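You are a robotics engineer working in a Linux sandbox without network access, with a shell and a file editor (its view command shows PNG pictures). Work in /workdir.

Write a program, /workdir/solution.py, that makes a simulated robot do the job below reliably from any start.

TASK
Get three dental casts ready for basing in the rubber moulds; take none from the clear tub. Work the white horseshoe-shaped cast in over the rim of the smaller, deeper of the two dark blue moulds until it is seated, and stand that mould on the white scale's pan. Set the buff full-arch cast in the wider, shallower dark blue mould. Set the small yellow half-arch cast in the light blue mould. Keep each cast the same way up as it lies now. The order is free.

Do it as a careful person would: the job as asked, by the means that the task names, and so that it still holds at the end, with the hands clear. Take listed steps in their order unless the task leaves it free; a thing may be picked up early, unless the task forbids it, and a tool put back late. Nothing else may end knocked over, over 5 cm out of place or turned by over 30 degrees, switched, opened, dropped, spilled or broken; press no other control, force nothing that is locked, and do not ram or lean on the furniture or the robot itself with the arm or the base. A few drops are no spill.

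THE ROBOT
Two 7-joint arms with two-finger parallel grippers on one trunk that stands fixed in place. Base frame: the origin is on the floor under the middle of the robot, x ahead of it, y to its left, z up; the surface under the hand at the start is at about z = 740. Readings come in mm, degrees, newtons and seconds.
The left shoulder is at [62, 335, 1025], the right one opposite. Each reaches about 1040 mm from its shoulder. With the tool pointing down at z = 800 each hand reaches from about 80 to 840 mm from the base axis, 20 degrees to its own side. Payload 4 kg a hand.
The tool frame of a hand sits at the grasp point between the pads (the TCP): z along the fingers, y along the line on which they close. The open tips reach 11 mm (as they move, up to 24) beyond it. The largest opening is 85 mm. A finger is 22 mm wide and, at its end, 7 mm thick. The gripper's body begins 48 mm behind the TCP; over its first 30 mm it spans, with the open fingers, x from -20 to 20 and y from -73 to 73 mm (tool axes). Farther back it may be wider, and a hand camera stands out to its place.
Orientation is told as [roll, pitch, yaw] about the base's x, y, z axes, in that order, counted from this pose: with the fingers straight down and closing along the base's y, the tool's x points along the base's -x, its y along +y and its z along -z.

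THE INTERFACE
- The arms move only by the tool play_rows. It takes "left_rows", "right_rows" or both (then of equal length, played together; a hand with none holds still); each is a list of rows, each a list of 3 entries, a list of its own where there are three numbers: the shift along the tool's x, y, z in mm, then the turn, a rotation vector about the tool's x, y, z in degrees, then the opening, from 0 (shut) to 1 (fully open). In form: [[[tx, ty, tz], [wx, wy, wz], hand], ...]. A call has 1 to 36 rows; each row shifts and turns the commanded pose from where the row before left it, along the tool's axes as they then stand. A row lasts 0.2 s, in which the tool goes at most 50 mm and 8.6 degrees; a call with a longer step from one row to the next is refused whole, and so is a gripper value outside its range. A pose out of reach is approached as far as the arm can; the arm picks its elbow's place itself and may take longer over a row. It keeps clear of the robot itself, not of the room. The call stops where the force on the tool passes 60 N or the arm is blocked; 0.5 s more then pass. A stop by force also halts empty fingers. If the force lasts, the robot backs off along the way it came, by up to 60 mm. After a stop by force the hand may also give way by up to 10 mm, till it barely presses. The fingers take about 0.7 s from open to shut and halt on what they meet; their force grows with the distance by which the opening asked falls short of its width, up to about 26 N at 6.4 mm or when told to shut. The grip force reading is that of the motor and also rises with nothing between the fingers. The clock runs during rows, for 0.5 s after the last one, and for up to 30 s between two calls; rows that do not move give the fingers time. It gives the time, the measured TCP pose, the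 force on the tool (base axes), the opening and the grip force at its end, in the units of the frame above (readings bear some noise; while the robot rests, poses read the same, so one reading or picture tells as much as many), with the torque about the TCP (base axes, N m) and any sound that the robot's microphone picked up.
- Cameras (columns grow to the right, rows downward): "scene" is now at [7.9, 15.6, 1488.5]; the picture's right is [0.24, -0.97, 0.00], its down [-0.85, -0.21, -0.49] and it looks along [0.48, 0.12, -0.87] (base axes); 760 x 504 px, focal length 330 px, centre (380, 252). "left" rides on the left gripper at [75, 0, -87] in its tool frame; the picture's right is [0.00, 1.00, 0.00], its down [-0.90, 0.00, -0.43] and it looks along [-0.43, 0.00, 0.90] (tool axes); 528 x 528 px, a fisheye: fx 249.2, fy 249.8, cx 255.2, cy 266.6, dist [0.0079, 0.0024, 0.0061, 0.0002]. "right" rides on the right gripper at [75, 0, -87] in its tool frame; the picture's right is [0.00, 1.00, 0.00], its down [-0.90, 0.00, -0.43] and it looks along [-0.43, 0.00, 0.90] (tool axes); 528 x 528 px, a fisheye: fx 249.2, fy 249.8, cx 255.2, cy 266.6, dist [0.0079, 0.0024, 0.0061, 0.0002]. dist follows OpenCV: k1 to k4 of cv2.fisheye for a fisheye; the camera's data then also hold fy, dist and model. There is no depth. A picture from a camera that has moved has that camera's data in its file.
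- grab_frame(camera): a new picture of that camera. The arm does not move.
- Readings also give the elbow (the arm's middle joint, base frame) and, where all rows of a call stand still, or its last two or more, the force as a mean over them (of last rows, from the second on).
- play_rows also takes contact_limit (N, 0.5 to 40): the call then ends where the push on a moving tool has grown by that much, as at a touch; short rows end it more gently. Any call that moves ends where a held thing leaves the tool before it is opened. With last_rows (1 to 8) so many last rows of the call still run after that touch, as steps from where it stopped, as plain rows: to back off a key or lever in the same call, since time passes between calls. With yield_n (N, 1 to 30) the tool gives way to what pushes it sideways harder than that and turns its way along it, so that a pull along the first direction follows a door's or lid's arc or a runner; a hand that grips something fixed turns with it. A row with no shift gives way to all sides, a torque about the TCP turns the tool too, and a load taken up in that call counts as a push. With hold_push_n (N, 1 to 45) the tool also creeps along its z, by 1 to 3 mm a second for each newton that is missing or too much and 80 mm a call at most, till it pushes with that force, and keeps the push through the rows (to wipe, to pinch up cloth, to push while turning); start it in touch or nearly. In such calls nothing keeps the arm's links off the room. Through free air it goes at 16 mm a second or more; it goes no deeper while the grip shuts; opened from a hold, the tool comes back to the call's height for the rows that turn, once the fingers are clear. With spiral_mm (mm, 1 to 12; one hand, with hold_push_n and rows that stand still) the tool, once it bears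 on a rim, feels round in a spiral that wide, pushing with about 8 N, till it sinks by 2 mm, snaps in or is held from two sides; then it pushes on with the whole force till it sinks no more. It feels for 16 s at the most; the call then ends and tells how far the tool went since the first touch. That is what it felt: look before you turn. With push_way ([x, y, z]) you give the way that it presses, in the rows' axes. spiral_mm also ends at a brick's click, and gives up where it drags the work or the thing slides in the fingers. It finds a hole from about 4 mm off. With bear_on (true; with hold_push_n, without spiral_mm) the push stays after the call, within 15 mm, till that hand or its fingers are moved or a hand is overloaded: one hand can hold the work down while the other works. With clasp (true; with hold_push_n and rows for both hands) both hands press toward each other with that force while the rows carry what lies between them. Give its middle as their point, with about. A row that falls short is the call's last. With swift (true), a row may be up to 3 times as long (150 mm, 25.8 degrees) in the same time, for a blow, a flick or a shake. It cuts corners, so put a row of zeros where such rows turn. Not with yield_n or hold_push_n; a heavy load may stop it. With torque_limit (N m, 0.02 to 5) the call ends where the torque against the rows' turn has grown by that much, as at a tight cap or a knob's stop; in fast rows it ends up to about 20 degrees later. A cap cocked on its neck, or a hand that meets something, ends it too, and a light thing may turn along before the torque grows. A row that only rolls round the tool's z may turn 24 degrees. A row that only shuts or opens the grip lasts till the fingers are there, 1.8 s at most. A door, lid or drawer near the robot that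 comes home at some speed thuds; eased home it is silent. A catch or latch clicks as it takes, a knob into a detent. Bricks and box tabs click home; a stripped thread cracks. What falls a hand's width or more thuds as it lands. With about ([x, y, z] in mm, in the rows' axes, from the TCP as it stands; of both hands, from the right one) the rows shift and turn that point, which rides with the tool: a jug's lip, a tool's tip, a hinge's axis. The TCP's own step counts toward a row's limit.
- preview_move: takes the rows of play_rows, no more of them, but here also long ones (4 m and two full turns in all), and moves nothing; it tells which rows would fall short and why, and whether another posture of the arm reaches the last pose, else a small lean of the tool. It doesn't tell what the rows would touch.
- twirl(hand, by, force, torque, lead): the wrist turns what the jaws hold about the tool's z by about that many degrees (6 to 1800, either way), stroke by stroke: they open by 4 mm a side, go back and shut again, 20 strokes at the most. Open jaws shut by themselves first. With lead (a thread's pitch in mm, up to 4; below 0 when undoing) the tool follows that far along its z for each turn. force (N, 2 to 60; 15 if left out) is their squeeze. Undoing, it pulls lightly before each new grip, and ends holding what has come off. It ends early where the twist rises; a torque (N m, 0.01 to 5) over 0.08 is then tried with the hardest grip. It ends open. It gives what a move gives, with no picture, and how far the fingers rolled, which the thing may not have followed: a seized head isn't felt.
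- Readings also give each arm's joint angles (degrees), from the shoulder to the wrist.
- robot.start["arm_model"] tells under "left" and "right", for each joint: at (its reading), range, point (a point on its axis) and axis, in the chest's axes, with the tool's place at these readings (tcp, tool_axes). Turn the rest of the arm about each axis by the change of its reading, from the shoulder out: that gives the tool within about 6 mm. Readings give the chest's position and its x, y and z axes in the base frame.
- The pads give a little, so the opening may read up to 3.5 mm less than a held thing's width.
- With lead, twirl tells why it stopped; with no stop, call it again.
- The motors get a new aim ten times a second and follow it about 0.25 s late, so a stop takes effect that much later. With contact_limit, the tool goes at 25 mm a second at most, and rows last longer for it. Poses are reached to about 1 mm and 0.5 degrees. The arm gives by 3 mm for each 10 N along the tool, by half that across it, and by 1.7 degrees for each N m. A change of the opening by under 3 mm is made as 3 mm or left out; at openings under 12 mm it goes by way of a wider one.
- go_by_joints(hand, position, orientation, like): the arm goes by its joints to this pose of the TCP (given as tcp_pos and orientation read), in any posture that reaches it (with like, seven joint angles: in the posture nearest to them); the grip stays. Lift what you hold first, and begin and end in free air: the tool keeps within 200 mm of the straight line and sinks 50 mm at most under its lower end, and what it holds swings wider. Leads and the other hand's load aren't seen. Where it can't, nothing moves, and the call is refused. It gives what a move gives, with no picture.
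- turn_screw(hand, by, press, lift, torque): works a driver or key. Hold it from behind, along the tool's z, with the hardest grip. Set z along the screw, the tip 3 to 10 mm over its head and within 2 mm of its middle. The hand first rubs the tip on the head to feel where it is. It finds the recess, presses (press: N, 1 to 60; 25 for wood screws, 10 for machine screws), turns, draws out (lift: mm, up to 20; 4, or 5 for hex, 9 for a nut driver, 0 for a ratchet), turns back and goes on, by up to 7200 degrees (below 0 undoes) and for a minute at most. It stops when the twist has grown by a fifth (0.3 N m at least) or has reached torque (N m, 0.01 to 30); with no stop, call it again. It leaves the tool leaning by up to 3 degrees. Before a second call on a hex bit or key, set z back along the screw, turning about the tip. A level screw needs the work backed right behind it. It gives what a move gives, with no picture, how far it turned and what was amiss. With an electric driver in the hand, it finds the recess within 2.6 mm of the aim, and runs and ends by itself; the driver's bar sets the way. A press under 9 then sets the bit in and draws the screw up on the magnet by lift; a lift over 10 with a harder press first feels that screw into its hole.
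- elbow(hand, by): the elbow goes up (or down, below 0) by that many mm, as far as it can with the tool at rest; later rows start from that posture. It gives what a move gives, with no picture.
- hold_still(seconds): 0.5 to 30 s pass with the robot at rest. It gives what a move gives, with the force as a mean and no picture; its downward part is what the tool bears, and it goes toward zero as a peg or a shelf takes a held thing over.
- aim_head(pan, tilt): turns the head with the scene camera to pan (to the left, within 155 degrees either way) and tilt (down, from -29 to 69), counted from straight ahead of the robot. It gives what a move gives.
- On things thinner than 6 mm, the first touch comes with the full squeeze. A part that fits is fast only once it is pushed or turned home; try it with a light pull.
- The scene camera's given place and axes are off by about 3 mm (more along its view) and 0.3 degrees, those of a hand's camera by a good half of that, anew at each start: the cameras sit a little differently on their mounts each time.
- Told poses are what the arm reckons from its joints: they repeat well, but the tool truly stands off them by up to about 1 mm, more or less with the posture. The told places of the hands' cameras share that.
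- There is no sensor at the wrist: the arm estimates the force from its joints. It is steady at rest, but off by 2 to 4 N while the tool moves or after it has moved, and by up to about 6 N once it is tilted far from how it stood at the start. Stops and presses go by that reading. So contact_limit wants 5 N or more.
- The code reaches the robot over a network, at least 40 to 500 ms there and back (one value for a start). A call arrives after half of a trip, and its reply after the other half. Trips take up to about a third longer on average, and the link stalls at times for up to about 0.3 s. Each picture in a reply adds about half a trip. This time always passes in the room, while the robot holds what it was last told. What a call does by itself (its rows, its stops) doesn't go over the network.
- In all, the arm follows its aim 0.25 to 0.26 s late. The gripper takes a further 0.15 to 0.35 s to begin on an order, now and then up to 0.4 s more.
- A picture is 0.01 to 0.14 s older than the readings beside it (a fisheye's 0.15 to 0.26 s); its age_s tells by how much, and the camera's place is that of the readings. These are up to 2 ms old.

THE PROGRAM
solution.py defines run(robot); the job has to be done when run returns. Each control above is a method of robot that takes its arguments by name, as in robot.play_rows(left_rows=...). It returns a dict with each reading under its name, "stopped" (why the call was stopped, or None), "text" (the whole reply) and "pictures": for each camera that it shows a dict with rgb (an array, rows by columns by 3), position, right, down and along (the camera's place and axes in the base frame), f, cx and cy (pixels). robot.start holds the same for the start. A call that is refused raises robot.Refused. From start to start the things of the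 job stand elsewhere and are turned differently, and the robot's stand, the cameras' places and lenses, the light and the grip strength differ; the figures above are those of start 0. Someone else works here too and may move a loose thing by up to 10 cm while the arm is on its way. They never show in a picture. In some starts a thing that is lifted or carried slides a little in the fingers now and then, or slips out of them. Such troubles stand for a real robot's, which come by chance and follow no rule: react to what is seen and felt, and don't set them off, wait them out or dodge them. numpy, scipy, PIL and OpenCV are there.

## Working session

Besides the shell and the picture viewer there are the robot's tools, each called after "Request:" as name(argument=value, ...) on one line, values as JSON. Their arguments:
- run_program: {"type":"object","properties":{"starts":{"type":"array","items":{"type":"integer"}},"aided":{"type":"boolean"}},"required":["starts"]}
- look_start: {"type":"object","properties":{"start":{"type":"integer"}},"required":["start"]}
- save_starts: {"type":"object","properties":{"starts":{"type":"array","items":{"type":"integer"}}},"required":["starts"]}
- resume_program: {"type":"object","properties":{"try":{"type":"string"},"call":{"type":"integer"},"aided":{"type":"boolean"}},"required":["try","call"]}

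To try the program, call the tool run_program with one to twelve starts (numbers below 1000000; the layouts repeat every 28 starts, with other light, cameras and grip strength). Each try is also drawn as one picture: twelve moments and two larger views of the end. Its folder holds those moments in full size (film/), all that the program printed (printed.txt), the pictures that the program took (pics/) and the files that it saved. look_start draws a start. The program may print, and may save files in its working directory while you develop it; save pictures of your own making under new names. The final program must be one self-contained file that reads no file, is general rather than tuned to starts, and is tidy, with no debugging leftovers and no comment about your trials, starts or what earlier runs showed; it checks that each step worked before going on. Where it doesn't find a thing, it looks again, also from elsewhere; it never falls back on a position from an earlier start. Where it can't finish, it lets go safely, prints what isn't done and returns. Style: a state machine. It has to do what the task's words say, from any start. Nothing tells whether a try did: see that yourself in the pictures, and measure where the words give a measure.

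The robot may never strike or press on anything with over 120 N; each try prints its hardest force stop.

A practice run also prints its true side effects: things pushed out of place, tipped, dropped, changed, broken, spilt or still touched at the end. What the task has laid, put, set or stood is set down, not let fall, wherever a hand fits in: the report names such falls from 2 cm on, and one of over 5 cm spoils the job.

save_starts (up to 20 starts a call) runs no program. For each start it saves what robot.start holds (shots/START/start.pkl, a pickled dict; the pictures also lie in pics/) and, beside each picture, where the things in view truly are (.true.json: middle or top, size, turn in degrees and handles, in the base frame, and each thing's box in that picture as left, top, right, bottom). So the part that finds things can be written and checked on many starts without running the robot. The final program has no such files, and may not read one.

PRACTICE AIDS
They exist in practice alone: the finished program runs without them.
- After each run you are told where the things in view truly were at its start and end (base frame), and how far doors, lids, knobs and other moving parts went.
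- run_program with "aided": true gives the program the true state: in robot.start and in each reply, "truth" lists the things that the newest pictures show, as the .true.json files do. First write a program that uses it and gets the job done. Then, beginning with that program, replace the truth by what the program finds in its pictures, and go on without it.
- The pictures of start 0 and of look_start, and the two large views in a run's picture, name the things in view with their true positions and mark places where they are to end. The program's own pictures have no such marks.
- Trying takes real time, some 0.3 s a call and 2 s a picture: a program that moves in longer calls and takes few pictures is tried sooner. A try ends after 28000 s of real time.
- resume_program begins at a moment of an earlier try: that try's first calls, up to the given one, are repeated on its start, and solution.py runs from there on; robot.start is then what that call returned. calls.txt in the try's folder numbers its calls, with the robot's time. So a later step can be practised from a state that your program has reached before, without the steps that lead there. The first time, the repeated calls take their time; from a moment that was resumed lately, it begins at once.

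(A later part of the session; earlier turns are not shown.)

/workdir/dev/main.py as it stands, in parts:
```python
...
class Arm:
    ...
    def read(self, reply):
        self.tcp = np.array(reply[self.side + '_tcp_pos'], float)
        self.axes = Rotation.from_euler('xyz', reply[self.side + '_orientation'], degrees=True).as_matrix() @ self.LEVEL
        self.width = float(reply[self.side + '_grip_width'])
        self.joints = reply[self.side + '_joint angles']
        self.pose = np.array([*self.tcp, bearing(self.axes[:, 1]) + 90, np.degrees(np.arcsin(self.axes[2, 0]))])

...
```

```bash
cd /workdir && cat src/b_models.py | cut -c1-200; cat dev/hook.py
```

```text
# ---------------------------------------------------------------- the things of the job

# A hold: the point between the pads, the direction of closing, the heights of the finger tips and of the contact
# over the thing's foot, its width there, the opening to come in with, a cost, and the steepest tilt of the hand.
Hold = namedtuple('Hold', 'x y direction low touch width opening cost steepest', defaults=(0, 40))


class Shape:
    """A thing as convex parts in its own frame (z up from its foot), each drawn in one shade from -1 to 1."""

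    def __init__(self, name, cue, outline, height, parts, least_score, floor=0.0, rim=0.0):
        self.name, self.cue, self.height, self.least_score = name, cue, height, least_score
        self.floor, self.rim = floor, rim
        self.outline = np.array(outline, float)
        self.bed = 0.96 * self.outline      # what is set in or on it has to lie within this
        self.yaws = (0.0, 180.0)            # the middle of the yaws that it may have, and their spread
        self.holds = []
        self.high_holds = []                # further holds for when a rim is in the way
        self.silhouette = None              # how a cast shows inside a mould
        self.roll, self.tumbles = 0.0, []   # how far it has rolled over, and the other ways in which it can lie
        self.marks = None                   # the ends of a row of teeth, or of the number, on its upper side
        self.perch = None                   # the stand-in for a cast that leans on this mould's rim
        self.points = np.vstack([points for points, _ in parts])
        self.radius = float(np.linalg.norm(self.points[:, :2], axis=1).max())
        ends = np.cumsum([len(points) for points, _ in parts])
        self.parts = [(slice(end - len(points), end), shade) for end, (points, shade) in zip(ends, parts)]

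    def placed(self, pose, points=None):
        points = self.points if points is None else points
        return np.c_[turn(points[:, :2], pose[3]), points[:, 2]] + pose[:3]

    def hull(self, pose):
        return self.placed(pose, prism(self.outline, 0, self.height))

    def spans(self, pose, polygon, points):
        """Whether all the points lie within that polygon of the thing at this pose."""
        local = turn(np.asarray(points)[:, :2] - pose[:2], -pose[3])
        return all(cv2.pointPolygonTest(polygon.astype(np.float32), point, False) > 0 for point in local.tolist())


def prism(outline, low, high, taper=1.0):
    return np.vstack([at_height(np.array(outline) * taper, low), at_height(outline, high)])


def mirrored(half):
    half = np.array(half, float)
    return np.vstack([half, half[::-1] * [-1, 1]])


def rubber_mould(name, outline, height, parts, floor, rim):
    shape = Shape(name, 'blue', outline, height, parts, 0.3, floor, rim)
    disc = circle(0, 0, 32)
    shape.perch = Shape('leaning cast', 'pale', disc, rim + 30, [(prism(disc, 0, rim + 30), 1)], np.inf)
    shape.perch.holds = [Hold(x, 0, direction, rim + 3, rim + 9, 60, 85, cost, 25) for x, direction, cost
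                         in ((3, 90, 0), (15, 90, 1), (3, 55, 1.5), (3, 125, 1.5), (0, 0, 2))]
    return shape


def dark_mould(name, half_rim, floor, height):
    rim = mirrored(half_rim)
    return rubber_mould(name, rim, height, [(prism(rim, 0, height, 0.925), 1)], floor, height)


def light_mould():
    rim = np.array([(-45.5, 22.5), (-14.5, 34), (43, 7.5), (26, -30), (3, -33.5), (-37, -18)])
    parts = [(prism(rim, 0, 17, 0.94), 1)]
    along = unit(bearing(rim[2] - rim[1]))
    for middle, z, radius in ((48.5, 19, 15), (7, 18.5, 7)):
        disc = circle(middle, z, radius)
        ear = np.c_[rim[1] + disc[:, :1] * along, disc[:, 1]]
        parts.append((np.vstack([ear, ear + [*turn(3 * along, -90), 0]]), 1))
    return rubber_mould('light blue mould', rim, 33, parts, 4, 17)


def plaster_cast(name, cue, outline, height, parts, least_score, solid, rolls):
    shape = Shape(name, cue, outline, height, parts, least_score)
    shape.silhouette = Shape(name, 'pale', outline, height, solid, 0.18)
    shape.tumbles = [overturned(shape, side, roll) for side, roll in rolls]
    return shape


def overturned(cast, side, roll):
    """The cast as it lies when it has rolled by this angle toward that side of it, which becomes its +x."""
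    solid = cast.silhouette
    foot = at_height(cast.outline, 5)
    along = turn(cast.outline, -side)[:, 1]
    points = solid.placed([0, 0, 0, -side], np.vstack([solid.points, foot[[along.argmax(), along.argmin()]]]))
    points[:, ::2] = turn(points[:, ::2], -roll)
    points -= [(points[:, 0].min() + points[:, 0].max()) / 2, 0, points[:, 2].min()]
    outline = cv2.convexHull(points[:, :2].astype(np.float32))[:, 0]
    width, length, height = np.ptp(points, axis=0)
    parts = [(points[part], 1) for part, _ in solid.parts]
    if cast.cue == 'relief':
        halo = at_height(circle(0, 0, 4, 6), 0)
        parts = [((part[:, None] + halo).reshape(-1, 3), -0.7) for part, _ in parts] + parts
    lying = Shape(cast.name, cast.cue, outline, height, parts, cast.least_score)
    x, y, z = points[-2:].mean(0)
    by_ends = Hold(x, y, bearing(points[-2] - points[-1]), max(z - 10, 2.5), z, length, min(length + 18, 85), 1)
    lying.roll = roll
    lying.holds = [by_ends, Hold(0, 0, 0, by_ends.low, by_ends.low + 6.5, width, width + 10, 1)]
    lying.high_holds = [by_ends._replace(low=max(by_ends.low, 14), touch=max(z, 18), cost=0)]
    return lying


def buff_cast():
    foot = np.array([(-12, 28.5), (2.5, 27), (16, 18.5), (25.5, 1), (30, -18.5), (27, -28.5), (22.5, -29.5),
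                     (16, -24.5), (7.5, -14), (-6.5, -20), (-14.5, -23.5), (-25.5, -18.5), (-30.5, -6), (-29, 8),
                     (-20.5, 21.5)])
    teeth = [(-20, -11, 24, 4.8), (-18.5, -3.5, 24.5, 4.8), (-17, 3.5, 24.5, 3.9), (-15, 8.5, 25, 3.4),
             (-10.5, 14, 25.5, 3), (-6.5, 15.5, 27, 2.5), (14.5, 7, 25.5, 3.5), (18, 2, 25.5, 3),
             (20.5, -4, 24.5, 3.4), (22.5, -9.5, 24.5, 3.4), (24, -17, 23.5, 4.8), (26, -24.5, 24.5, 4.3)]
    pieces = [foot[i] for i in ([0, 1, 2, 3, 8, 12, 13, 14], [3, 4, 5, 6, 7, 8], [8, 9, 10, 11, 12])]
    parts = [(prism(piece, 0, 7), 1) for piece in pieces]
    parts += [(prism(circle(x, y, r, 8), 6, z), 1) for x, y, z, r in teeth]
    parts.append((np.vstack([prism(circle(x, y, 3, 8), 6, 17) for x, y in ((-6.5, 16.5), (4, 17), (14, 8))]), 1))
    gums = [(np.vstack([at_height(piece, 7), at_height(0.83 * piece + (2, -2.5), 17)]), 1) for piece in pieces]
    rolls = [(-108, 108), (30, 99), (156, 115), (66, 118), (-156, 102), (114, 118), (72, 178)]
    shape = plaster_cast('buff cast', 'yellow', foot, 28, parts, 0.25, parts + gums, rolls)
    shape.marks = at_height([(15, 6), (25.5, -22)], 24)
    return shape


def yellow_cast():
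    foot = np.array([(2, 32), (12, 26.5), (14, 17), (12.5, 0), (16, -24.5), (11, -31.5), (-1, -28.5), (-10, -18.5),
                     (-14.5, -9), (-17, 5.5), (-10.5, 24)])
    parts = [(prism(foot[i], 0, 10.5), 1) for i in ([0, 1, 2, 3, 9, 10], [3, 4, 5, 6, 7, 8, 9])]
    teeth = [(-6, 16.5, 20, 4.5), (-9, 1, 20.5, 4), (-6, -14.5, 21, 3)]
    parts.append((np.vstack([prism(circle(x, y, r, 8), 10, z) for x, y, z, r in teeth]), 1))
    shape = plaster_cast('yellow cast', 'yellow', foot, 22, parts, 0.25, parts, [(0, 156), (0, 80), (180, 110)])
    shape.marks = at_height([(4, 8), (7.5, 21)], 10.5)
    return shape


def white_cast():
    """White on a white bench, so drawn by its shading: dark flanks, a bright base and bright crowns."""
    outer = mirrored([(31, 26), (32, 11.5), (29, -3.5), (23.5, -14), (12, -25.5)])
    inner = mirrored([(19, 28.5), (16.5, 16.5), (13, 5), (9.5, -1.5), (7, -5)])
    teeth = [(-25, 14.5, 22, 5.8), (-23.6, 4, 22, 5.8), (-18.6, -3.7, 22, 3), (-13, -16.7, 22.5, 3),
             (-7.6, -20, 23, 2.3), (25.5, 15, 21.5, 5.8), (23.7, 4.7, 21.5, 5.8), (20, -3.3, 21, 3.4),
             (16.5, -9.4, 21, 3.4), (14, -15.7, 23.5, 3), (8.2, -19, 23, 2.3), (3.2, -21.3, 23.5, 2.3)]
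    across = (outer - inner) / np.linalg.norm(outer - inner, axis=1)[:, None]
    ends = np.zeros_like(outer)
    ends[[0, -1], 1] = 3

    def band(a, b, low, high, shade):
        return [(prism(np.vstack([a[i:i + 2], b[i:i + 2]]), low, high), shade) for i in range(len(a) - 1)]

    parts = band(outer + 4 * across + ends, inner - 4 * across + ends, 0, 6.5, -0.7)
    parts += band(outer, inner, 8.5, 8.5, 0.85) + band(outer - 5.5 * across, inner + 4 * across, 14.5, 14.5, 0.15)
    parts += [(prism(circle(x, y, r, 8), z - 5, z - 2), -0.5) for x, y, z, r in teeth]
    parts += [(at_height(circle(x, y, r - 1, 8), z), 0.85) for x, y, z, r in teeth]
    solid = band(outer, inner, 0, 9, 1) + [(prism(circle(x, y, r, 8), 9, z), 1) for x, y, z, r in teeth]
    outline = np.vstack([outer + 2 * across, inner[::-1]])
    shape = plaster_cast('white cast', 'relief', outline, 24, parts, 0.18, solid, [(-90, 177)])
    shape.marks = at_height([(25.5, 15), (16, -11)], 21.5)
    return shape


def scale():
    """Known by its tare button and by its display, which is the origin and lies on the robot's side."""
    display = [(-30, -12), (30, -12), (30, 12), (-30, 12)]
    parts = [(at_height(display, 18), 0.8), (at_height(circle(55, 0, 9), 19), 1)]
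    shape = Shape('scale', 'ink', mirrored([(85, -24), (85, 196)]), 18, parts, 0.32, 18, 18)
    shape.bed, shape.yaws = mirrored([(70, 34), (70, 174)]), (-90.0, 70.0)
    return shape


SURE = 1.3      # a score this many times a shape's least one leaves no doubt
WHITE, BUFF, YELLOW, LIGHT, SCALE = white_cast(), buff_cast(), yellow_cast(), light_mould(), scale()
DEEP = dark_mould('deep mould', [(25.5, 37.5), (38, 30.5), (41, -2), (24, -28), (0, -37)], 3, 28)
WIDE = dark_mould('wide mould', [(30, 44), (45, 36), (48, -2.5), (29, -33), (0, -44)], 4, 20)

MOULDS, CASTS = (LIGHT, WIDE, DEEP), (BUFF, YELLOW, WHITE)

WHITE.holds = [Hold(0, 12, 0, 14, 19, 61, 80, 0, 10), Hold(0, 15, 0, 13.5, 14.5, 61, 80, 10),
               Hold(0, 13, 0, 2.5, 5, 65.5, 84), Hold(0, -16, 90, 2.5, 6, 32, 50, 3, 10)]
BUFF.holds = [Hold(-4, -1, 22, 13, 20, 52, 74), Hold(2, -16, -14, 14, 19, 60, 80, 0.2),
              Hold(4, -9, 150, 11.5, 18, 65, 84, 0.4, 25), Hold(8.5, -3.5, 130, 12.5, 18, 63.5, 84, 1),
              Hold(-2, -5, 22, 2.5, 5, 56, 74), Hold(0, -11, 5, 2.5, 5, 59, 76), Hold(-3, -2, 42, 2.5, 5, 56, 74),
              Hold(-4.5, 1, 60, 2.5, 5, 54, 74, 1.5)]
YELLOW.holds = [Hold(-1, 2, 0, 2.5, 5, 33, 50), Hold(6.5, 0, 98, 2.5, 5, 65, 82, 2)]
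DEEP.holds = [Hold(0, 0, 90, 10, 25, 74.5, 85), Hold(8, 2, 69, 10, 25, 78.5, 85, 5),
              Hold(-8, 2, 111, 10, 25, 78.5, 85, 5), Hold(0, 3, 0, 10, 25, 82, 85, 12)]
PRESSES = [Hold(0, 4, 0, 22, 22, 42, 42), Hold(3, -20, 0, 23.5, 23.5, 12, 12)]

# A seat: the pose at which a thing fits, a cost, and the hold that would bring a finger down on the mould's ears.
Seat = namedtuple('Seat', 'pose cost barred', defaults=(0, None))
# A task: what goes onto what, and the seats for it, each with its x, y and yaw in the target's frame.
Task = namedtuple('Task', 'thing target seats')
TASKS = [
    Task(YELLOW, LIGHT, [Seat((-5.5, -2.5, 69), 0, YELLOW.holds[1]), Seat((-3.5, 2, -130), 2, YELLOW.holds[0])]),
    Task(BUFF, WIDE, [Seat((0.5, 4, -170)), Seat((-4, -0.5, 170), 0.5), Seat((2.5, 3.5, -150), 0.5),
                      Seat((3, 2, -130), 1), Seat((6, 3, -110), 1), Seat((7, 3, -90), 1), Seat((-4, 5.5, 0), 1),
                      Seat((-4, 7.5, 30), 0.5), Seat((-4, 7, 45), 0.5), Seat((-3, 6, 70), 0.3), Seat((0, 2, 90), 0.5)]),
    Task(WHITE, DEEP, [Seat((0, 1.8, 0))]),
    Task(DEEP, SCALE, [Seat((0, 104, yaw)) for yaw in range(-180, 180, 15)]),
]



# ======== development hook
import pickle, time, sys
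_TN={WHITE:'white lower cast',BUFF:'buff upper cast',YELLOW:'numbered yellow part cast',DEEP:'medium base former',WIDE:'large base former',LIGHT:'small base former',SCALE:'kitchen scale pan'}
_T={}; _LOG=[]; _out=open('log.txt','w'); _S={'t':0}
def _p(*a):
    print(*[np.round(x,1).tolist() if isinstance(x,np.ndarray) else round(float(x),2) if isinstance(x,(float,np.floating)) else x for x in a],file=_out,flush=True)
def _tp(sh):
    sh=[s for s in _TN if s.name==sh.name][0]; t=_T.get(_TN[sh])
    if t is None: return None
    return np.array([*(np.array(t['top'][:2])+turn([0,-104],t['yaw'])),740,t['yaw']]) if sh is SCALE else np.array([*t['centre'][:2],t['foot_top_z'][0],t['yaw']],float)
def _err(sh,p):
    t=_tp(sh)
    if t is None: return ''
    e=p-t; e[3]=wrap(e[3]); return 'err %s tilt %s'%(np.round(e,1).tolist(),_T[_TN[[s for s in _TN if s.name==sh.name][0]]].get('tilt'))
class _R:
    def __init__(s,r): s.r=r; s.start=r.start; s.Refused=r.Refused; s.n=0
    def __getattr__(s,k):
        def f(**a):
            rep=getattr(s.r,k)(**a); s.n+=1; _S['t']=rep.get('time_s',_S['t']); _S['n']=s.n
            _S['rep']=rep
            if k=='grab_frame':
                for t in rep.get('truth',[]): _T[t['name']]=t
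            if rep.get('stopped') and 'as much as was asked' not in rep['stopped']: _p('   STOP',s.n,rep['stopped'][:90])
            return rep
        return f
_locate=locate
def locate(shape,photo,guess,shift,*a,**k):
    p,s=_locate(shape,photo,guess,shift,*a,**k)
    if shift<30 and not _S.get('quiet') and shape.name!='leaning cast':
        shape.roll or _p('    see',_S['n'],shape.name,'HAND' if k.get('free_height') else '',p,s,_err(shape,p))
        _LOG.append(('fit',shape.name,photo.pic,np.packbits(photo.clear>0),np.array(guess),p,s,_tp(shape),k.get('free_height')))
    return p,s
_rec=recognise
def recognise(shape,*a):
    r=_rec(shape,*a)
    if r[0].roll or (shape in CASTS and (_T.get(_TN[shape],{}).get('tilt') or 0)>30): _p('  !! lying',r[0].roll,r[1],r[2],_err(shape,r[1]))
    return r
_sl=Room.spot_leaning
def _l(self,cast,*a):
    r=_sl(self,cast,*a)
    if r: _p('  !! leaning',cast.name,self.poses[cast],_err(cast,self.poses[cast]))
    return r
Room.spot_leaning=_l
_study=Room.study
def _st(self,photos):
    _S['quiet']=1; _study(self,photos); _S['quiet']=0; _LOG.append(('survey',[(p.pic,np.packbits(p.clear>0)) for p in photos],dict(_T)))
    _p('    study',' '.join('%s:%s'%(sh.name[:4]+('@%d'%self.lying[sh].roll if self.lying[sh].roll else ''),'none' if sh not in self.poses else self.poses[sh].round().astype(int).tolist() if _tp(sh) is None else round(gap(self.poses[sh],_tp(sh)))) for sh in _TN),'tub',self.tub)
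Room.study=_st
_plan=Planner.plan
def _pl(*a):
    t=time.process_time(); m=_plan(*a)
    _p('    plan',a[1].thing.name,'none' if not m else '%s: %s tilt %d dir %s cost %.1f -> %s %s cpu %.1f'%(m.grip.thing.name,m.grip.arm.side,m.grip.tilt,'%d/%d'%(m.grip.hold.direction,m.grip.hold.low),m.cost,m.target and m.target.name,(m.seat if m.release is None else m.release).round().tolist(),time.process_time()-t)); return m
Planner.plan=_pl
_route=route
def route(arm,goal,terrain,grip=None):
    w=_route(arm,goal,terrain,grip); c=max(terrain.clash(grip.points(p) if grip else hand_at(p,arm.opening)) for p in arm.between([arm.pose,*w],18,12))
    if c>7 or (grip and w[1][2]>max(goal[2],arm.pose[2])+5): _p('    route clash',c,'via',w[1],'goal',goal)
    return w
_feel=Arm.feel
def _f(self,pose,force):
    r=_feel(self,pose,force); _p('    feel',force,'left',r,'F',np.array(_S['rep'][self.side+'_ft_force']),'w',self.width,'touch' if _S['rep']['stopped'] else ''); return r
Arm.feel=_f
_so=Arm.set_opening
def _o(self,o):
    _so(self,o)
    if o==0: _p('    shut',self.width,_S['rep'][self.side+'_gripper_force'])
Arm.set_opening=_o
def _wrap(name):
    f=getattr(Job,name)
    def g(self):
        a=self.arm
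        _p(name,_S.get('n'),'t',round(_S['t']),*(('w',a.width,'j',[round(j) for j in a.joints]) if a and name in('grasp','carry','verify','recover') else ()))
        try: return f(self)
        except Exception as e: _p('  !!',repr(e)); raise
    setattr(Job,name,g)
for _n in 'survey approach turn_over grasp refind carry lower verify press recover finish'.split(): _wrap(_n)
def run(robot):
    try: Job(_R(robot)).run()
    finally:
        import gzip; pickle.dump(_LOG,gzip.open('log.pkl.gz','wb',3))
_sight=Job.sight
def _sg(self,mould,over):
    r=_sight(self,mould,over); t=self.room.terrain()
    _p('    sight',relative(self.arm.pose,self.room.poses[mould])[:3].round(),'edge',t.edge,'x',self.arm.tcp[0],r); return r
Job.sight=_sg
```

```bash
cd /workdir && ls runs/047_start336/pics | head -8 && cat > dev/slips.py <<'E'
import sys,glob,os,cv2,numpy as np
tiles=[]
for run in sorted(glob.glob('runs/'+sys.argv[1])):
    n=open(run+'/printed.txt').read().count('left the tool')
    calls=[l.split() for l in open(run+'/calls.txt')]
    heads=[int(c[0]) for c in calls if c[-1]=='aim_head'][1:]
    pics=sorted(glob.glob(run+'/pics/*.png')+glob.glob(run+'/pics/*.jpg'))
    grabs=[int(c[0]) for c in calls if c[-1]=='grab_frame']
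    pics=[p for p in pics if not os.path.basename(p).startswith('000')]
    print(run,n,heads,len(pics),len(grabs))
    for h in heads[:-1]:
        g=max(i for i,x in enumerate(grabs) if x<h)
        im=cv2.imread(pics[g])[130:430,105:405].copy()
        cv2.putText(im,f'{run[-3:]} c{grabs[g]} +{h-grabs[g]}',(3,16),0,0.55,(0,0,255),2); tiles.append(cv2.resize(im,(250,250)))
while len(tiles)%5: tiles.append(np.zeros_like(tiles[0]))
cv2.imwrite('view/a.png',np.vstack([np.hstack(tiles[i:i+5]) for i in range(0,len(tiles),5)]))
E
python3 dev/slips.py '047*'
```

```text
000_left.json
000_left.png
000_right.json
000_right.png
000_scene.json
000_scene.png
006_scene.json
006_scene.png
runs/047_start336 1 [63, 121] 42 42
runs/047_start337 1 [64, 121] 42 42
runs/047_start338 2 [65, 92, 149] 51 51
runs/047_start339 1 [29, 136] 46 46
runs/047_start340 0 [96] 33 33
runs/047_start341 2 [47, 73, 148] 51 51
runs/047_start342 0 [95] 33 33
runs/047_start343 0 [103] 35 35
runs/047_start344 3 [47, 93, 119, 177] 61 61
runs/047_start345 1 [47, 122] 42 42
runs/047_start346 0 [95] 33 33
runs/047_start347 3 [46, 75, 106, 148] 54 54
```

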